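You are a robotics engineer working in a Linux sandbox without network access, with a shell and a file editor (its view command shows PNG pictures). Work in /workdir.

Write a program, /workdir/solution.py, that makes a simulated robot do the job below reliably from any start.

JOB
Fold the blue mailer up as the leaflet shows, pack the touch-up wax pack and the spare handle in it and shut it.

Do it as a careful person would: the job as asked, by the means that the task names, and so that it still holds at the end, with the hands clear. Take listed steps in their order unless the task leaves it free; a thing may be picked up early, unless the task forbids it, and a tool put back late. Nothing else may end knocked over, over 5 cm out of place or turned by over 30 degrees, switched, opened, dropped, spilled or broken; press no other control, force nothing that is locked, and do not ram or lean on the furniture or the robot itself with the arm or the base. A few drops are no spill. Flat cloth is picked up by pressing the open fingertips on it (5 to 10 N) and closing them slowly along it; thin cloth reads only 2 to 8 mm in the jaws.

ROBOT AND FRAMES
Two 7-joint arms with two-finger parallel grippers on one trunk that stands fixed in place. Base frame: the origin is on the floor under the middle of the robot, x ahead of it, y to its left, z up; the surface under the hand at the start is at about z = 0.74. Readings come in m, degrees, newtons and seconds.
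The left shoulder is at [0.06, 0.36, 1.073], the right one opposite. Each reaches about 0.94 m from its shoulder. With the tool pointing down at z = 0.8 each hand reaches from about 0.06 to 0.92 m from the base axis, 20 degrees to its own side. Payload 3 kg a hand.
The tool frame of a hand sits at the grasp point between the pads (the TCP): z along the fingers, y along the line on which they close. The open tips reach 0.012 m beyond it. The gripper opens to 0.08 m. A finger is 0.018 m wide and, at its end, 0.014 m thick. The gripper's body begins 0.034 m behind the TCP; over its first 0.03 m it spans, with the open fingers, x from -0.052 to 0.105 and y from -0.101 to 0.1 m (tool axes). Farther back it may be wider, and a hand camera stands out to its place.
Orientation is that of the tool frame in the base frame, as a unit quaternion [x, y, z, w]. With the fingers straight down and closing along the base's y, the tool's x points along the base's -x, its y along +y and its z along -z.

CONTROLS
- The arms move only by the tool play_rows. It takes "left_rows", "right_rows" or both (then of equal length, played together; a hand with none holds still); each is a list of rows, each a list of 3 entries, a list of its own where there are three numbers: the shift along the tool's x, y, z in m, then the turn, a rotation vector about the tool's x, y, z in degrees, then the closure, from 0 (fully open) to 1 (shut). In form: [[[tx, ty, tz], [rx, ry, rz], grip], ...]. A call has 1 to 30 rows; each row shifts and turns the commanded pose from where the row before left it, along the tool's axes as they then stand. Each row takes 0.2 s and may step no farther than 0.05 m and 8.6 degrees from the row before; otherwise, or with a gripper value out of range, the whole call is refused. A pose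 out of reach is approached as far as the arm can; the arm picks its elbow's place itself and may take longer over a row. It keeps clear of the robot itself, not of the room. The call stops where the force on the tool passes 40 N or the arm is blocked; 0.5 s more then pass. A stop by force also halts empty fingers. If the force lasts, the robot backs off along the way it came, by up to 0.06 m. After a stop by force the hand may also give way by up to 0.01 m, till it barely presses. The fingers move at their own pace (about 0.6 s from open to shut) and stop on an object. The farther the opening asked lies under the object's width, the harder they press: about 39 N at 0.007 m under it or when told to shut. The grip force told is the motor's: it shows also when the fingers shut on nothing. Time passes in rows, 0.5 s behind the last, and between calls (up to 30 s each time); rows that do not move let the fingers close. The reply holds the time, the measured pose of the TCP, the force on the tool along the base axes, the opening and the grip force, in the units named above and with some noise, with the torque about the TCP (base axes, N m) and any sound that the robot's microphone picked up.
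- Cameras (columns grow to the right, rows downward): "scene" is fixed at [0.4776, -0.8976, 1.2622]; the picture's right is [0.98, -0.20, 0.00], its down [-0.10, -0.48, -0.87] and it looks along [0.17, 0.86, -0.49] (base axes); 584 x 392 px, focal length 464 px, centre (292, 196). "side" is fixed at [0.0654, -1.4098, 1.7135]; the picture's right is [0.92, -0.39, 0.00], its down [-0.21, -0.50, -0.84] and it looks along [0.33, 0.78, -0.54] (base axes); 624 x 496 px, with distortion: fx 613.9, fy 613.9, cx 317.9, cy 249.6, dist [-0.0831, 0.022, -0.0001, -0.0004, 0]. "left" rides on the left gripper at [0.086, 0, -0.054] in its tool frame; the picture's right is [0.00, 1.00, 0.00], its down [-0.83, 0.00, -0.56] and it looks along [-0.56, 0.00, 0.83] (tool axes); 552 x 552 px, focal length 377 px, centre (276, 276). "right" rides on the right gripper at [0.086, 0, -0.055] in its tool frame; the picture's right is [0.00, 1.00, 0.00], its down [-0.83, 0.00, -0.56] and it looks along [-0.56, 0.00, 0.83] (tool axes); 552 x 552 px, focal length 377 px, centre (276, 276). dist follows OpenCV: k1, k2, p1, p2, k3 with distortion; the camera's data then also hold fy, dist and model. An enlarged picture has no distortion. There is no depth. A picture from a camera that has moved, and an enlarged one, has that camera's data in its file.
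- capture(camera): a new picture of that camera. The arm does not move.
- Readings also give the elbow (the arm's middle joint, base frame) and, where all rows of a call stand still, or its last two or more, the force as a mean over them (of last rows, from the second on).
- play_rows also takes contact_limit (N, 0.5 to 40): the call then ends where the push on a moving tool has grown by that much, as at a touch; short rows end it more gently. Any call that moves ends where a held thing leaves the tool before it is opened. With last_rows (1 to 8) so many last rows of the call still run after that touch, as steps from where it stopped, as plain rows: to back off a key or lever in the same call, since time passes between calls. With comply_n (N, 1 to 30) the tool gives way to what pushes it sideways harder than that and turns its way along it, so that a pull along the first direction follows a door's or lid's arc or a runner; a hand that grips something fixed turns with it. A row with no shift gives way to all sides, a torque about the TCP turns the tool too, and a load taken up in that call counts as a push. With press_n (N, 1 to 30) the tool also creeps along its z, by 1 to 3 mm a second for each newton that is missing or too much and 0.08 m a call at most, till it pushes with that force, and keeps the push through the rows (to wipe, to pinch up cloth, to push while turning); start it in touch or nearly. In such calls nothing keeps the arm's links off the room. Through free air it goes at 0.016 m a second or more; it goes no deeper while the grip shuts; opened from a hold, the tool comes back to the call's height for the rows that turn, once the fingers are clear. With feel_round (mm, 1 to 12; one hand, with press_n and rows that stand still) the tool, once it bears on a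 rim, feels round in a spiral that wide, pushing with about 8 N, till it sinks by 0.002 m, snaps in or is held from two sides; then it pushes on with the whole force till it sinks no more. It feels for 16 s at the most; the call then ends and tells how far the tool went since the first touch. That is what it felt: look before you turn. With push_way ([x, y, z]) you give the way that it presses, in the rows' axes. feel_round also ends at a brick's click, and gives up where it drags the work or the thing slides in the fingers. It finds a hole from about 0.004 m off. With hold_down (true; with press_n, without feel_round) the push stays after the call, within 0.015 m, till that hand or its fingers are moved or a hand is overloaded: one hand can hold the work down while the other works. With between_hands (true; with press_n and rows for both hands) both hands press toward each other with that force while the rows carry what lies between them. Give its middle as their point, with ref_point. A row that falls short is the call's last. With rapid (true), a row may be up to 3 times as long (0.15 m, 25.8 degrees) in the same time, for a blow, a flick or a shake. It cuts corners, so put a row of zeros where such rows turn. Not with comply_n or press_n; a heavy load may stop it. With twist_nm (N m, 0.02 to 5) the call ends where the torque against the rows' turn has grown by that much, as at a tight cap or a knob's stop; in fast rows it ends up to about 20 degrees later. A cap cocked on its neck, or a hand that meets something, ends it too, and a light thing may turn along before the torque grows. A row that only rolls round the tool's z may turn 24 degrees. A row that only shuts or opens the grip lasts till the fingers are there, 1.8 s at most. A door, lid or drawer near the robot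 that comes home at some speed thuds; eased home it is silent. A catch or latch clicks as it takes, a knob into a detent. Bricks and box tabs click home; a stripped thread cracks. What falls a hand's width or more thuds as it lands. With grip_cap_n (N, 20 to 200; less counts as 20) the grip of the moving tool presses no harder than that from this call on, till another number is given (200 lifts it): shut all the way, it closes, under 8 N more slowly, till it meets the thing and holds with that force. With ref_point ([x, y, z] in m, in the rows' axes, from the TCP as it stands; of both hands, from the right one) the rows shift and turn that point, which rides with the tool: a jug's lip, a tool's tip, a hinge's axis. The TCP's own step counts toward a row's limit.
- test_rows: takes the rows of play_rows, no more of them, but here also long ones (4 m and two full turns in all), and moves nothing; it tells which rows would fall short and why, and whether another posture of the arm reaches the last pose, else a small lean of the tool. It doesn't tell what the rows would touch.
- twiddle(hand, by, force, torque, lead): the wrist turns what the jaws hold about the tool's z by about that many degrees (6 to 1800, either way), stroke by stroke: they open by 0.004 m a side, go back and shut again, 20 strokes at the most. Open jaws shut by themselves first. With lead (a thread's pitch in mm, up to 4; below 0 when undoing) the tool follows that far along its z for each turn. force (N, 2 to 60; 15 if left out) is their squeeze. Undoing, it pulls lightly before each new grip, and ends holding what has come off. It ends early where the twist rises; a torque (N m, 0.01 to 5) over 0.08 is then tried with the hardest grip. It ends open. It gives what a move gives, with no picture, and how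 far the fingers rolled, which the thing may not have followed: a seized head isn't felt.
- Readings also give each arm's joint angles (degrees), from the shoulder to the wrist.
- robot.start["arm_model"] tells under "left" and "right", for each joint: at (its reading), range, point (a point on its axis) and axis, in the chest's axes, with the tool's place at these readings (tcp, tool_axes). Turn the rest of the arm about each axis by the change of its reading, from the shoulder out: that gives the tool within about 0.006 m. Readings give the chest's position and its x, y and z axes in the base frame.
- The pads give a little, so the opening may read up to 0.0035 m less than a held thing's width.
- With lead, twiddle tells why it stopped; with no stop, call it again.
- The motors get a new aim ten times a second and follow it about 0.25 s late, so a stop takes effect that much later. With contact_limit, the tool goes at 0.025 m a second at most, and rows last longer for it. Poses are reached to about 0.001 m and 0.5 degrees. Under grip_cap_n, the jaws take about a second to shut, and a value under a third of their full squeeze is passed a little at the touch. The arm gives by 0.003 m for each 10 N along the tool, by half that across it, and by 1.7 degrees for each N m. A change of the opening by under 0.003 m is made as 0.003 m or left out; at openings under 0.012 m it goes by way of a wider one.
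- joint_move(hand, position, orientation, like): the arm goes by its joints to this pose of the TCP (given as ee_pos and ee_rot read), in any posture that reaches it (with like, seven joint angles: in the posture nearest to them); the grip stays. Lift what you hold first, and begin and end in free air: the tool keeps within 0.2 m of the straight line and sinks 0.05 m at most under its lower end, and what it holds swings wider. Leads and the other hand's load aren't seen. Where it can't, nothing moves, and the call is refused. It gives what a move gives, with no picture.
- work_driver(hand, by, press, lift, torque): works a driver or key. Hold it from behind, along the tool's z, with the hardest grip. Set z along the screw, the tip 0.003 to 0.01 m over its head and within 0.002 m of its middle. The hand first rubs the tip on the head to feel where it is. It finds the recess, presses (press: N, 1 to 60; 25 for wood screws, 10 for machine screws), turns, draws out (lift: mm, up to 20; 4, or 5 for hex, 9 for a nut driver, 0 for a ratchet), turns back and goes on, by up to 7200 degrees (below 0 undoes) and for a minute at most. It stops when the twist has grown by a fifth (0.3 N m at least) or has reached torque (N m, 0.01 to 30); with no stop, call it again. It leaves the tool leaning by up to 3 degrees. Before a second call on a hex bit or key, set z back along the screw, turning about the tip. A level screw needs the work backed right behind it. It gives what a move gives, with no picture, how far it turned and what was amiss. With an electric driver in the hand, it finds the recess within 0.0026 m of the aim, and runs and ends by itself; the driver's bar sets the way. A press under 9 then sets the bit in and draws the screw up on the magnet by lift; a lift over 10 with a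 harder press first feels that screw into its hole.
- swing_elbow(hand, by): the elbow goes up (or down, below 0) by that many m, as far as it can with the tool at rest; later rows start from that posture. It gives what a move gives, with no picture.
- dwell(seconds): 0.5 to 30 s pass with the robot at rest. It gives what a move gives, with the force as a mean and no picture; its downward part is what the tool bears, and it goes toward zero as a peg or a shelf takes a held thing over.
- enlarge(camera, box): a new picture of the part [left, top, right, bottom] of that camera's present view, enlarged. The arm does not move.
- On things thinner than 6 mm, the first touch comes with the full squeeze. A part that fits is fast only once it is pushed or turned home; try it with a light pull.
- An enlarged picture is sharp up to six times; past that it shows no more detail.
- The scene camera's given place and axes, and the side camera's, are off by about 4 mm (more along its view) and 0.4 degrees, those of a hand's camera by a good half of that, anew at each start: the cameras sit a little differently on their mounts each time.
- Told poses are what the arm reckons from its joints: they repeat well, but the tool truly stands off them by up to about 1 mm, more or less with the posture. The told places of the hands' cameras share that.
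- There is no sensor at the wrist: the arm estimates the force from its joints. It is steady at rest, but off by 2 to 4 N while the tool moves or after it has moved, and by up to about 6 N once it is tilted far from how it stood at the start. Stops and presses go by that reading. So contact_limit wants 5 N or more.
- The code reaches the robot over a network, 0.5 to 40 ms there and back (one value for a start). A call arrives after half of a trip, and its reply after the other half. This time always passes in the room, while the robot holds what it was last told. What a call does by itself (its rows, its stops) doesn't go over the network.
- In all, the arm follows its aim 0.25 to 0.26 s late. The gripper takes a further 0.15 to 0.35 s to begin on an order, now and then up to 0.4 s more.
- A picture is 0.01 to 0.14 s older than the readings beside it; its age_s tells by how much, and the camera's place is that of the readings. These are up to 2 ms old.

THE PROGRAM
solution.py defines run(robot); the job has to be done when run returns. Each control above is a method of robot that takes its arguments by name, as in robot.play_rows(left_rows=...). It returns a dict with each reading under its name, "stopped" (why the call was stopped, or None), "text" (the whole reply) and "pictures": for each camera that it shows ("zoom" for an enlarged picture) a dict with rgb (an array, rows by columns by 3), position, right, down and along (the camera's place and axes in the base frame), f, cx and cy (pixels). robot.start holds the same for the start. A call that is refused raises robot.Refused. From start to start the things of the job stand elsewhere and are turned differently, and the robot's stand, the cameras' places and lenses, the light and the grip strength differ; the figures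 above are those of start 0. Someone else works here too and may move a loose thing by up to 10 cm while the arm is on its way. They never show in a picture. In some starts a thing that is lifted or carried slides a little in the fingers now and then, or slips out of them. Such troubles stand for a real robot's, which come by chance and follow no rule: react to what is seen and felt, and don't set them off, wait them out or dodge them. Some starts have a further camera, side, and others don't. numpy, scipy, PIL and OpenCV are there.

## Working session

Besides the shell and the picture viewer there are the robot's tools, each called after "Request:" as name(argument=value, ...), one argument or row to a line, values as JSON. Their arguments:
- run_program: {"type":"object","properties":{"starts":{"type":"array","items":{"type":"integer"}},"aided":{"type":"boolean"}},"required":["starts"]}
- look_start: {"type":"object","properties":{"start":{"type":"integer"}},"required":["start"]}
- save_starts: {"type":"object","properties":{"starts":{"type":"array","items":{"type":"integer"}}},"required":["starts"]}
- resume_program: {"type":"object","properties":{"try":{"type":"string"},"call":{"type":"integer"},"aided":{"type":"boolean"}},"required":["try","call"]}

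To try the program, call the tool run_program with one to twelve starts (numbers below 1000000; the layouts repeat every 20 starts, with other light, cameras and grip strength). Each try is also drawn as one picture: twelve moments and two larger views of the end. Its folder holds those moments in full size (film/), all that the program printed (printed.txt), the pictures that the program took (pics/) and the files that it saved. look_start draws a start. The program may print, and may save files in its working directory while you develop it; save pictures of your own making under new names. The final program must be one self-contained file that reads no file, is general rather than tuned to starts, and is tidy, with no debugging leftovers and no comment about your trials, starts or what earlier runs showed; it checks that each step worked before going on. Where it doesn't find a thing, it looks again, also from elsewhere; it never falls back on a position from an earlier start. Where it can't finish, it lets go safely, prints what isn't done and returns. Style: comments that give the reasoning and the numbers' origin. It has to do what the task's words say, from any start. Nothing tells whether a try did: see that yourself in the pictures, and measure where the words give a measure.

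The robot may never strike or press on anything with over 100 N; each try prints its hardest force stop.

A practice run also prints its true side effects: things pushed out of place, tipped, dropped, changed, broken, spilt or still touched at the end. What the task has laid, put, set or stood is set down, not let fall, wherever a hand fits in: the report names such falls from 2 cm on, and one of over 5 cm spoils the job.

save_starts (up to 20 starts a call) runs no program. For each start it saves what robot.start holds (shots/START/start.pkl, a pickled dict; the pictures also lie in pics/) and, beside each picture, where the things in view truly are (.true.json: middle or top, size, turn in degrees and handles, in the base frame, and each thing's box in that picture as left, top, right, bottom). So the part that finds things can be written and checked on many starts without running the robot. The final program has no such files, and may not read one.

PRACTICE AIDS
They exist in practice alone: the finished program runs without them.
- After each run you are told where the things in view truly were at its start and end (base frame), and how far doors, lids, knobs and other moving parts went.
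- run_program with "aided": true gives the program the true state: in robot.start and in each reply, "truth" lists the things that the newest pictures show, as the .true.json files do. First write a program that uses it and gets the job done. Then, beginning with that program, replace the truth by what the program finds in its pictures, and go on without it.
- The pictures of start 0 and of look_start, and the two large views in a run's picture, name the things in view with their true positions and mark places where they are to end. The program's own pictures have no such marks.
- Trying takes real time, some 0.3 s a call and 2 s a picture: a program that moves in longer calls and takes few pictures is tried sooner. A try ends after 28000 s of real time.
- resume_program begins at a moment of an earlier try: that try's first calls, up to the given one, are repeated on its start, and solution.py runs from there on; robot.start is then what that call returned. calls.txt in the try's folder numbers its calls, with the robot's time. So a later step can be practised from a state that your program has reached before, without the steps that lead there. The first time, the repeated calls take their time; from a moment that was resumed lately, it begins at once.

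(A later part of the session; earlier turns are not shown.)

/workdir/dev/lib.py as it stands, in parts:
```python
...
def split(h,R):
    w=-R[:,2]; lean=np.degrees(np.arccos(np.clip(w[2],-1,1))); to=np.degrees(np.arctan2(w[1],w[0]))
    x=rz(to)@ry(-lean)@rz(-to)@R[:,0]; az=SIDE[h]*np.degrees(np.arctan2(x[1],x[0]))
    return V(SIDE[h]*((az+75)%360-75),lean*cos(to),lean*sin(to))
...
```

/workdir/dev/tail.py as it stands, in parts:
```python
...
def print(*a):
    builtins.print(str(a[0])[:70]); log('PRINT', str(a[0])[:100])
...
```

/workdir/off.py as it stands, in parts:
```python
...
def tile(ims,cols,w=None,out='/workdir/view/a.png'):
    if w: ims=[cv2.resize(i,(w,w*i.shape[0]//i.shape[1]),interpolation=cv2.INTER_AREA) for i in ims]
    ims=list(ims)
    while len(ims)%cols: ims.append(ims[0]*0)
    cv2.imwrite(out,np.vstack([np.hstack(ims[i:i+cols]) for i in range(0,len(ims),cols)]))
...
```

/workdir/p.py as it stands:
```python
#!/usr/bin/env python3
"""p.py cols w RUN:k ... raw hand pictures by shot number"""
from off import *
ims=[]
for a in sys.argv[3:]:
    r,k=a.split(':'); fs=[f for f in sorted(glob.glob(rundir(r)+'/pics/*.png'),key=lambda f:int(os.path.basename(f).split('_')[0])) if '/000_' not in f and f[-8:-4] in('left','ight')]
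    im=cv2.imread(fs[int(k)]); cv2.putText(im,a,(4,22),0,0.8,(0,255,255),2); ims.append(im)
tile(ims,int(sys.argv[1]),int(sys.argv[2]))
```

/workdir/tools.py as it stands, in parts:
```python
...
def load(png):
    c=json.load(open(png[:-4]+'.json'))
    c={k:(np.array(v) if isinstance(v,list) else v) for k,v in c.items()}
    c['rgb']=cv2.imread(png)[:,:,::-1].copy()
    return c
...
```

View /workdir/runs/078_start205/film.png

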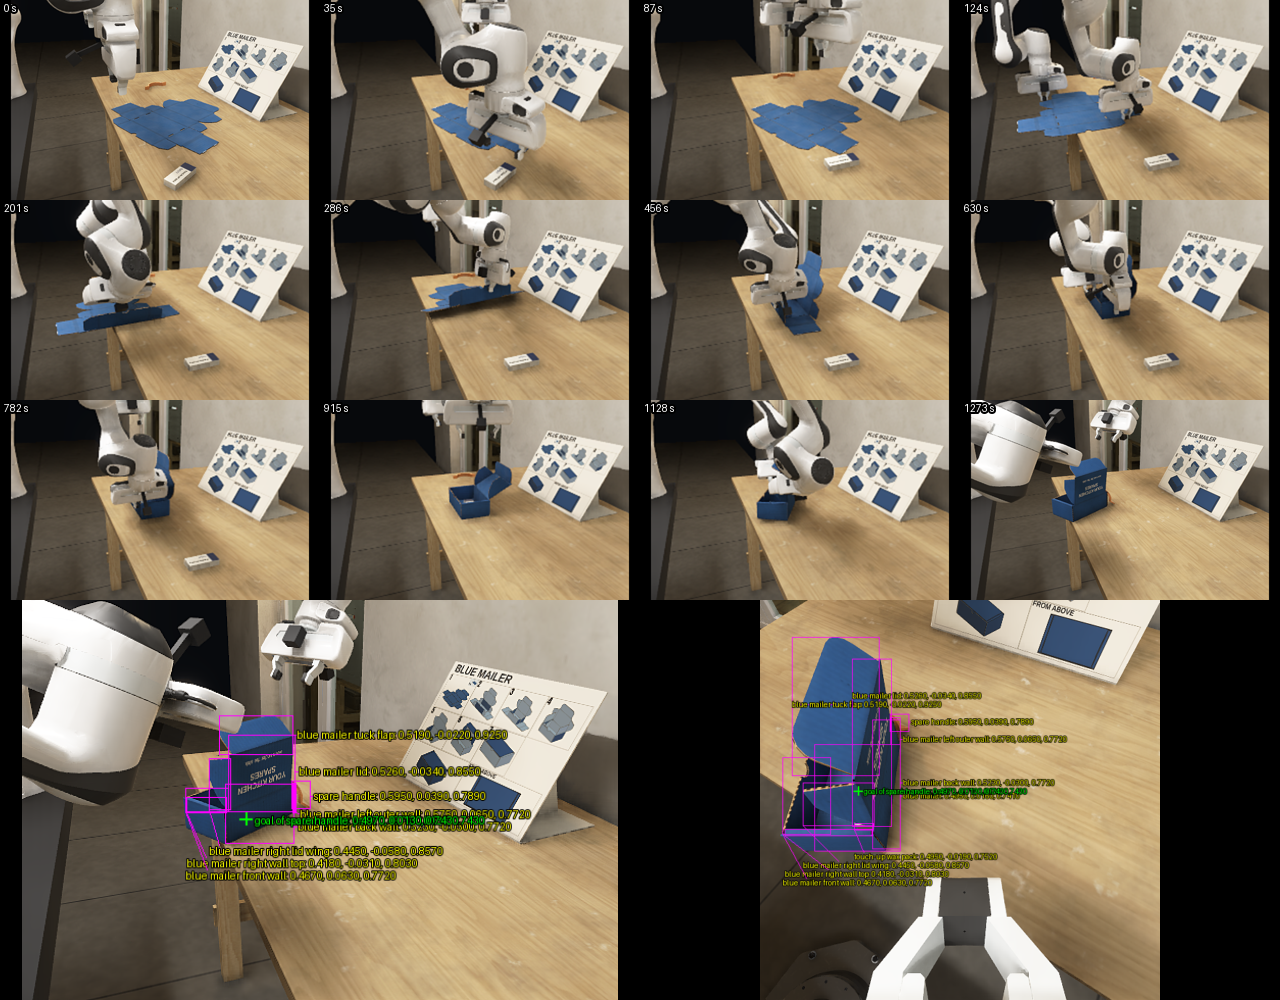

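```bash
cd /workdir; ls runs/078_start205/pics/*.png | grep -v /000_ | wc -l; ls runs/078_start205/pics/*.png | grep -v /000_ | xargs -n1 basename | tail -62 | tr '\n' ' '; echo; sed -n '505,690p' runs/078_start205/calls.txt | cut -c1-110 | grep -n "" | awk 'NR%1==0' | grep -v dwell | head -5; grep -n -i "stop" runs/078_start205/calls.txt | cut -c1-200 | tail -20; ./p.py 4 380 78_208:0 78_208:1 78_208:2 78_208:3; cp view/a.png view/b.png
```

```text
131
511_left.png 523_left.png 529_left.png 531_right.png 535_right.png 543_right.png 557_right.png 559_right.png 579_left.png 581_right.png 583_left.png 585_right.png 589_right.png 598_left.png 607_right.png 611_left.png 613_right.png 616_left.png 626_right.png 633_left.png 635_right.png 638_left.png 645_left.png 647_right.png 654_left.png 656_right.png 659_left.png 669_left.png 671_right.png 674_left.png 681_left.png 683_right.png 687_left.png 689_right.png 694_left.png 704_right.png 711_left.png 713_right.png 716_left.png 719_left.png 721_right.png 725_right.png 733_right.png 743_left.png 745_right.png 749_right.png 770_left.png 772_right.png 776_right.png 782_right.png 794_right.png 814_left.png 816_right.png 822_right.png 829_right.png 847_left.png 849_right.png 853_right.png 860_left.png 862_right.png 865_right.png 872_right.png 
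2:506 841.5 s capture
3:507 843.7 s play_rows
4:508 846.2 s play_rows
5:509 847.8 s play_rows
6:510 849.0 s play_rows
```

View /workdir/view/b.png

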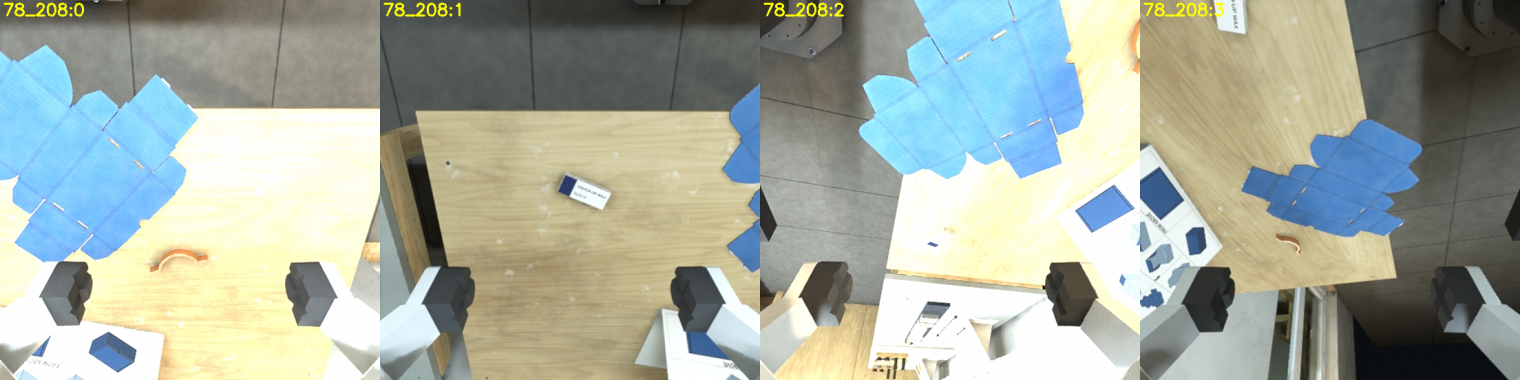

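```bash
cd /workdir; python3 - <<'EOF'
from off import *
d='/workdir/runs/078_start205/pics/'
ims=[]
for n in '583_left 589_right 598_left 607_right 611_left 616_left 626_right 633_left 635_right 638_left 645_left 647_right 654_left 659_left 669_left 671_right 674_left 681_left 683_right 687_left 694_left 704_right 711_left 716_left'.split():
    im=cv2.imread(d+n+'.png'); cv2.putText(im,n,(4,30),0,1.1,(0,255,255),3); ims.append(im)
tile(ims,6,300)
EOF
sed -n '575,720p' runs/078_start205/calls.txt | awk '{printf "%s:%s:%s ", $1,$2,substr($4,1,4)}'
```

```text
575:940.7:play 576:942.4:play 577:943.4:dwel 578:943.4:capt 579:944.4:dwel 580:944.4:capt 581:946.5:play 582:947.5:dwel 583:947.5:capt 584:951.2:play 585:951.9:play 586:952.6:join 587:956.1:play 588:956.9:play 589:957.9:dwel 590:957.9:capt 591:958.9:dwel 592:958.9:capt 593:962.4:play 594:963.1:play 595:966.6:play 596:967.3:play 597:968.3:dwel 598:968.3:capt 599:969.3:dwel 600:969.3:capt 601:972.4:play 602:973.4:dwel 603:973.4:capt 604:974.6:play 605:975.9:play 606:977.6:play 607:979.9:play 608:981.4:play 609:982.1:play 610:983.8:play 611:984.5:play 612:985.5:dwel 613:985.5:capt 614:986.5:dwel 615:986.5:capt 616:988.6:play 617:989.6:dwel 618:989.6:capt 619:993.3:play 620:994.0:play 621:994.8:join 622:998.3:play 623:999.0:play 624:1000.0:dwel 625:1000.0:capt 626:1001.0:dwel 627:1001.1:capt 628:1004.6:play 629:1008.1:play 630:1009.1:dwel 631:1009.1:capt 632:1010.1:dwel 633:1010.1:capt 634:1013.5:play 635:1014.1:play 636:1015.2:dwel 637:1015.2:capt 638:1016.3:play 639:1017.0:play 640:1018.3:play 641:1019.8:play 642:1020.9:play 643:1022.2:play 644:1023.0:play 645:1025.0:play 646:1026.1:dwel 647:1026.1:capt 648:1029.8:play 649:1031.3:dwel 650:1033.6:play 651:1034.5:play 652:1036.2:play 653:1037.2:dwel 654:1037.2:capt 655:1038.2:dwel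 656:1038.2:capt 657:1040.3:play 658:1041.3:dwel 659:1041.3:capt 660:1043.2:play 661:1044.2:dwel 662:1044.2:capt 663:1045.2:dwel 664:1045.2:capt 665:1048.3:play 666:1049.0:play 667:1050.0:dwel 668:1050.0:capt 669:1050.8:play 670:1054.1:play 671:1056.6:play 672:1057.9:play 673:1058.8:play 674:1059.5:play 675:1060.5:dwel 676:1060.5:capt 677:1063.6:play 678:1065.1:dwel 679:1068.0:play 680:1069.7:play 681:1071.8:play 682:1074.2:play 683:1074.8:play 684:1075.8:dwel 685:1075.9:capt 686:1076.9:dwel 687:1076.9:capt 688:1080.4:play 689:1081.1:play 690:1082.1:dwel 691:1082.2:capt 692:1083.7:play 693:1084.6:play 694:1085.3:play 695:1086.0:play 696:1086.7:play 697:1087.4:play 698:1088.2:play 699:1088.8:play 700:1089.5:play 701:1090.3:play 702:1091.0:play 703:1091.7:play 704:1092.4:play 705:1093.1:play 706:1093.8:play 707:1094.5:play 708:1096.8:play 709:1098.3:play 710:1100.4:play 711:1101.4:dwel 712:1101.4:capt 713:1102.4:dwel 714:1102.4:capt 715:1105.9:play 716:1106.6:play 717:1107.6:dwel 718:1107.6:capt 719:1109.2:play 720:1110.1:play 
```

View /workdir/view/a.png

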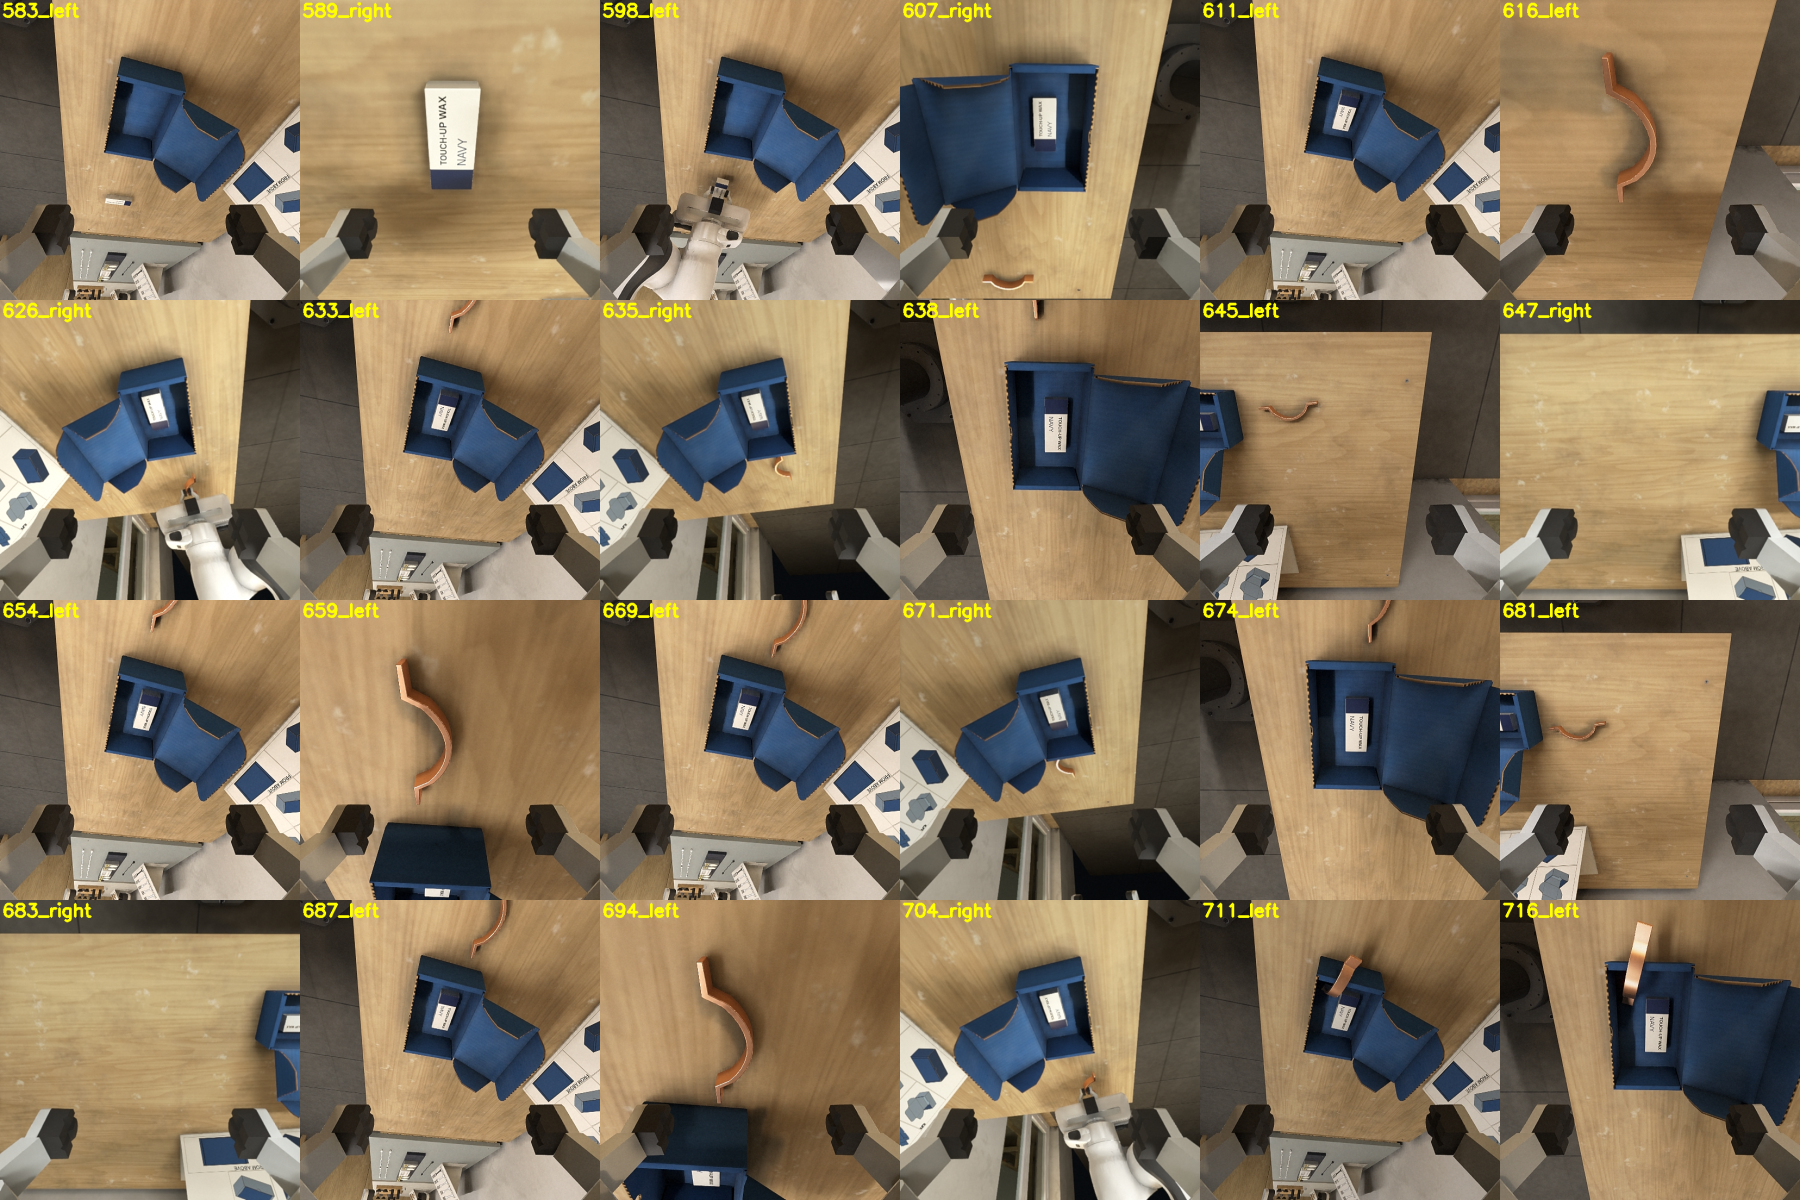

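```bash
cd /workdir
cat > x/expo.py <<'EOF'
from off import *
seen={}
for d in sorted(glob.glob('/workdir/runs/*')):
    s=int(d.split('start')[-1])
    if int(os.path.basename(d)[:3])<50: continue
    for h in ('left','right'):
        fs=[f for f in sorted(glob.glob(d+'/pics/*_%s.png'%h),key=lambda f:int(os.path.basename(f).split('_')[0])) if '/000_' not in f]
        if not fs or int(os.path.basename(fs[0]).split('_')[0])>14: continue
        j=json.load(open(fs[0][:-3]+'json'))
        if abs(j['position'][0]-0.5)>0.01 or abs(abs(j['position'][1])-0.34)>0.01: continue
        im=cv2.imread(fs[0])[:,:,::-1].astype(float)
        p=im[200:330,200:350].reshape(-1,3); p=p[p[:,0]>p[:,2]]
        seen[s,h]=(np.median(p,0),(p[:,0]>=253).mean(),(p[:,1]>=253).mean())
rows=sorted(seen.items(),key=lambda kv:kv[1][0][0]+kv[1][0][1])
print(len(rows))
for k,v in rows[:6]+rows[-12:]: print(k,v[0],'%.2f %.2f'%v[1:])
EOF
./r x/expo.py
```

```text
112
(55, 'left') [126. 102.  69.] 0.00 0.00
(40, 'right') [133. 108.  75.] 0.00 0.00
(15, 'right') [136. 118.  85.] 0.00 0.00
(42, 'right') [141. 121.  89.] 0.00 0.00
(204, 'left') [144. 120.  84.] 0.00 0.00
(204, 'right') [140. 126.  92.] 0.00 0.00
(205, 'left') [210. 171. 120.] 0.00 0.00
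(22, 'left') [205. 178. 125.] 0.00 0.00
(41, 'right') [213. 175. 127.] 0.00 0.00
(50, 'left') [213. 175. 127.] 0.00 0.00
(208, 'right') [201. 193. 152.] 0.00 0.00
(203, 'right') [224. 172. 119.] 0.00 0.00
(45, 'left') [220. 181. 124.] 0.00 0.00
(39, 'left') [216. 185. 126.] 0.00 0.00
(31, 'right') [222. 186. 136.] 0.02 0.02
(48, 'left') [217. 191. 142.] 0.00 0.00
(48, 'right') [229. 200. 150.] 0.02 0.02
(208, 'left') [255. 255. 232.] 0.86 0.86
```

```bash
cd /workdir && ls && wc -l src/*
```

```text
L
S
__pycache__
build.py
chk.py
dev
ed.py
f.py
geo.py
kin.py
mk.sh
off.py
p.py
pics
r
runs
scan.py
shots
show.sh
solution.py
src
src_050
src_060
src_064
src_067
src_069
src_072
src_077
start0
t.py
tools.py
v.py
view
w.py
x
  119 src/1_base.py
  157 src/2_arms.py
  108 src/3_model.py
  188 src/4_vision.py
  197 src/5_table.py
  247 src/6_poses.py
  811 src/7_job.py
   10 src/8_run.py
 1837 total
```

```bash
cd /workdir && cat src/1_base.py src/2_arms.py
```

```text
"""Fold the blue mailer up, pack the wax pack and the spare handle in it and shut it.

Lengths are in mm, angles in degrees and forces in N; metres appear only in the calls to the robot.

Three facts about the card shape the whole plan:
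- A flat panel can't be picked off the table, so a finger gets under it where it overhangs the table's near edge,
  or where the other hand has lifted the box.
- A crease springs back to about 0.6 of the angle it was taken to, so every fold is overbent and held a moment.
- The box weighs far less than it takes to bend a crease, so one hand always holds it while the other folds.
Before each step the hand cameras measure the box against a model of its panels; after it they check the result.
"""
from collections import namedtuple
from contextlib import suppress

import cv2
import numpy as np
from scipy.optimize import minimize
from scipy.spatial.distance import cdist
from scipy.spatial.transform import Rotation

# ------------------------------------------------------------------------------------------------------------- geometry

TABLE = 740.0                                   # height of the work surface
SIDE = {'left': 1, 'right': -1}                 # sign of y on each arm's side of the robot
OTHER = {'left': 'right', 'right': 'left'}
TIP = (0, 0, 12)                                # middle of the fingertips in the tool frame; a tip is 18 x 14

Pose = namedtuple('Pose', 'p R g')              # TCP, tool axes, jaw opening (None keeps it)


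class Trouble(Exception):
    """A step did not go as planned."""


def vec(*a):
    return np.array(a, float)


def sin(a):
    return np.sin(np.radians(a))


def cos(a):
    return np.cos(np.radians(a))


def bearing(d):
    return np.degrees(np.arctan2(d[1], d[0]))


def wrap(a):
    return (a + 180) % 360 - 180


def rx(a):
    return np.array([[1, 0, 0], [0, cos(a), -sin(a)], [0, sin(a), cos(a)]])


def ry(a):
    return np.array([[cos(a), 0, sin(a)], [0, 1, 0], [-sin(a), 0, cos(a)]])


def rz(a):
    return np.array([[cos(a), -sin(a), 0], [sin(a), cos(a), 0], [0, 0, 1]])


def steps(first, last, size):
    """Evenly spaced values from first to last, at most size apart."""
    return np.linspace(first, last, int(np.ceil(abs(last - first) / size)) + 1)


def hand(az, lean=0, to=0):
    """Tool axes with the fingers down and the camera on the side az, the wrist then leaning toward the bearing to."""
    return rz(to) @ ry(lean) @ rz(az + 180 - to) @ np.diag([-1.0, 1, -1])


def attitude(h, R):
    """Tool axes as (az, lean toward x, lean toward y). The last joint's stops lie where the camera points across the
    robot, so az is unwrapped there: a straight line between two attitudes then never runs into them."""
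    lean, to = np.degrees(np.arccos(np.clip(-R[2, 2], -1, 1))), bearing(-R[:, 2])
    az = SIDE[h] * bearing(rz(to) @ ry(-lean) @ rz(-to) @ R[:, 0])
    return vec(SIDE[h] * ((az + 75) % 360 - 75), lean * cos(to), lean * sin(to))


def shoulder(h):
    return vec(60, 360 * SIDE[h])


def reach(h, p):
    """Level distance from the shoulder. An upright hand at table height gets to about 790."""
    return np.hypot(*(p[:2] - shoulder(h)))


def nearer_hand(p):
    return 'left' if p[1] > 0 else 'right'


class Frame:
    """A place and a turn on the table."""

    def __init__(self, x, y, yaw):
        self.c, self.yaw, self.R = vec(x, y, TABLE), wrap(yaw), rz(yaw)

    def out(self, points):
        return self.c + np.asarray(points, float) @ self.R.T

    def pose(self, at, R, g=None, point=TIP):
        """The pose that puts a point of the tool at `at` with the axes R, both given in this frame."""
        R = self.R @ R
        return Pose(self.out(at) - R @ vec(*point), R, g)

    def toward(self, goal, part):
        return Frame(*(self.c + (goal.c - self.c) * part)[:2], self.yaw + wrap(goal.yaw - self.yaw) * part)

    def gap(self, other, lever=100):
        """How far apart two frames are, a turn counted by what it does at the end of the lever."""
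        return np.linalg.norm(other.c - self.c) + lever * abs(np.radians(wrap(other.yaw - self.yaw)))


# ------------------------------------------------------------------------------------------------------------- the arms

class Arms:
    """Plays lists of absolute poses as the robot's relative rows."""

    def __init__(self, robot):
        self.robot, self.reading = robot, robot.start
        self.aim = {h: self.measured(h) for h in SIDE}
        self.clicks = 0                 # counts the clicks that are heard
        self.carrying = None            # the hand that has one of the two items in its jaws

    def note(self, reply):
        self.reading = {**self.reading, **reply}
        self.clicks += sum(line.count('click') for line in reply['text'].split('\n') if line.startswith('heard'))
        return reply

    def measured(self, h):
        r = self.reading
        return Pose(1000 * vec(*r[h + '_ee_pos']), Rotation.from_quat(r[h + '_ee_rot']).as_matrix(), self.width(h))

    def width(self, h):
        return float(np.clip(1000 * self.reading[h + '_width'], 0, 80))

    def lift(self, h):
        """The upward force on the tool."""
        return self.reading[h + '_wrist_force'][2]

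    def error(self, h, pose):
        """How far the tool is from a pose, in mm and degrees."""
        now = self.measured(h)
        return np.linalg.norm(now.p - pose.p), np.degrees(Rotation.from_matrix(now.R.T @ pose.R).magnitude())

    def resync(self, h):
        self.aim[h] = self.measured(h)._replace(g=self.aim[h].g)

    def rows(self, h, path):
        rows = []
        for pose in path:
            last = self.aim[h]
            turn = np.degrees(Rotation.from_matrix(last.R.T @ pose.R).as_rotvec())
            rows.append([(last.R.T @ (pose.p - last.p) / 1000).tolist(), turn.tolist(), float(1 - pose.g / 80)])
            self.aim[h] = pose
        return rows

    def play(self, paths, **options):
        """One pose a row; the hands' paths are equally long. Raises Trouble where a hand is stopped or falls short."""
        for i in range(0, len(next(iter(paths.values()))), 30):
            part, before = {h: path[i:i + 30] for h, path in paths.items()}, self.reading
            reply = self.note(self.robot.play_rows(**{h + '_rows': self.rows(h, part[h]) for h in part}, **options))
            if reply['stopped']:
                for h in part:
                    self.resync(h)
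                if 'left the tool' not in reply['stopped'] or self.carrying in part:
                    raise Trouble(reply['stopped'])
                # Card that moves between the jaws is told as a loss too; that is no reason to give up the fold.
                for h in part:
                    k = i + int(np.argmin([sum(self.error(h, pose)) for pose in part[h]]))
                    self.move(h, *paths[h][k:], step=3, **options)
                return
            for h in part:
                distance, angle = self.error(h, self.aim[h])
                load = max(np.linalg.norm(reading[h + '_wrist_force']) for reading in (before, reply))
                if distance > 12 + 0.4 * load or angle > 6:
                    self.resync(h)
                    raise Trouble(f'the {h} hand fell short of its aim')

    def line(self, h, poses, step, turn, count=None):
        path, last = [], self.aim[h]
        for pose in poses:
            g = last.g if pose.g is None else float(np.clip(pose.g, 0, 80))
            a, b = attitude(h, last.R), attitude(h, pose.R)
            swing = abs(b[0] - a[0]) + np.hypot(*(b - a)[1:])
            n = count or max(1, int(np.ceil(max(np.linalg.norm(pose.p - last.p) / step, swing / turn) - 1e-6)))
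            for part in np.arange(1, n + 1) / n:
                az, *lean = a + (b - a) * part
                path.append(Pose(last.p + (pose.p - last.p) * part, hand(az, np.hypot(*lean), bearing(lean)), g))
            last = path[-1]
        return path

    def move(self, h, *poses, step=40, turn=8, **options):
        """Through the poses in straight lines, at most step mm and turn degrees in a row of 0.2 s."""
        self.play({h: self.line(h, poses, step, turn)}, **options)

    def move_together(self, poses, step=40, **options):
        count = max(len(self.line(h, [pose], step, 8)) for h, pose in poses.items())
        self.play({h: self.line(h, [pose], step, 8, count) for h, pose in poses.items()}, **options)

    def feel(self, h, *poses):
        """A slow move that should meet nothing. 10 N is well over the force reading's drift of 2 to 4 N."""
        self.move(h, *poses, step=5, contact_limit=10)

    def settle(self, h):
        """In free air the tool stands on the robot's own aim, so any drift in the sum of the rows can be taken out."""
        aim = self.aim[h]
        distance, angle = self.error(h, aim)
        if distance > 1 or angle > 0.7:
            self.resync(h)
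            self.move(h, aim)

    def approach(self, h, *poses):
        self.move(h, *poses)
        self.settle(h)

    def bear(self, h, force):
        """Go on down till the upward force reads that much. The arm gives 1 mm for 2 to 3 N."""
        for _ in range(14):
            if self.lift(h) > force:
                return
            self.move(h, self.aim[h]._replace(p=self.aim[h].p - vec(0, 0, 1.5)))
        raise Trouble('nothing was felt under the hand')

    def press(self, h, pose_at, force):
        """Touch down and press with that force; pose_at(z) is the pose z above first touch."""
        idle = self.lift(h)
        self.feel(h, pose_at(2))
        self.move(h, pose_at(-2.5), step=3)
        self.bear(h, idle + force - 2)

    def grip(self, h, g, **options):
        self.move(h, self.aim[h]._replace(g=g), **options)

    def nip(self, h, width, **options):
        """Shut the jaws on a thing of that width, and tell whether it is there. They stop just short of it first:
        pads that hit thin card at full pace bite in and don't let go of it. A smaller step than 3 mm isn't made."""
        self.grip(h, width + 4.3)
        self.grip(h, width + 0.7)
        self.grip(h, 0, **options)
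        return abs(self.width(h) - width) < 1.6 + width / 15

    def raised(self, h, height):
        """The hand's aim, taken up till the TCP is at least that high over the table."""
        p, R, g = self.aim[h]
        return Pose(vec(p[0], p[1], max(p[2], TABLE + height)), R, g)

    def wait(self, seconds):
        self.note(self.robot.dwell(seconds=seconds))

    def lift_elbow(self, h):
        """A long turn of the hand leaves the elbow hanging inward, where it bars the other arm's way."""
        if self.reading[h + '_joint angles'][2] < -25:
            self.note(self.robot.swing_elbow(hand=h, by=0.2))

    def unwind(self, h):
        """The elbow drifts aside from move to move; put it back over the line to the hand. Free air only."""
        if abs(self.reading[h + '_joint angles'][2] - 10) < 8:
            return
        p, R, _ = self.aim[h]
        inward = -SIDE[h] * bearing(p[:2] - shoulder(h))
        like = [inward - 10, 8, 10, 120, 0, 50, SIDE[h] * attitude(h, R)[0] + inward - 181]
        try:
            self.note(self.robot.joint_move(hand=h, position=(p / 1000).tolist(), like=[float(q) for q in like],
                                            orientation=Rotation.from_matrix(R).as_quat().tolist()))
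        except self.robot.Refused:
            return
        self.resync(h)
```

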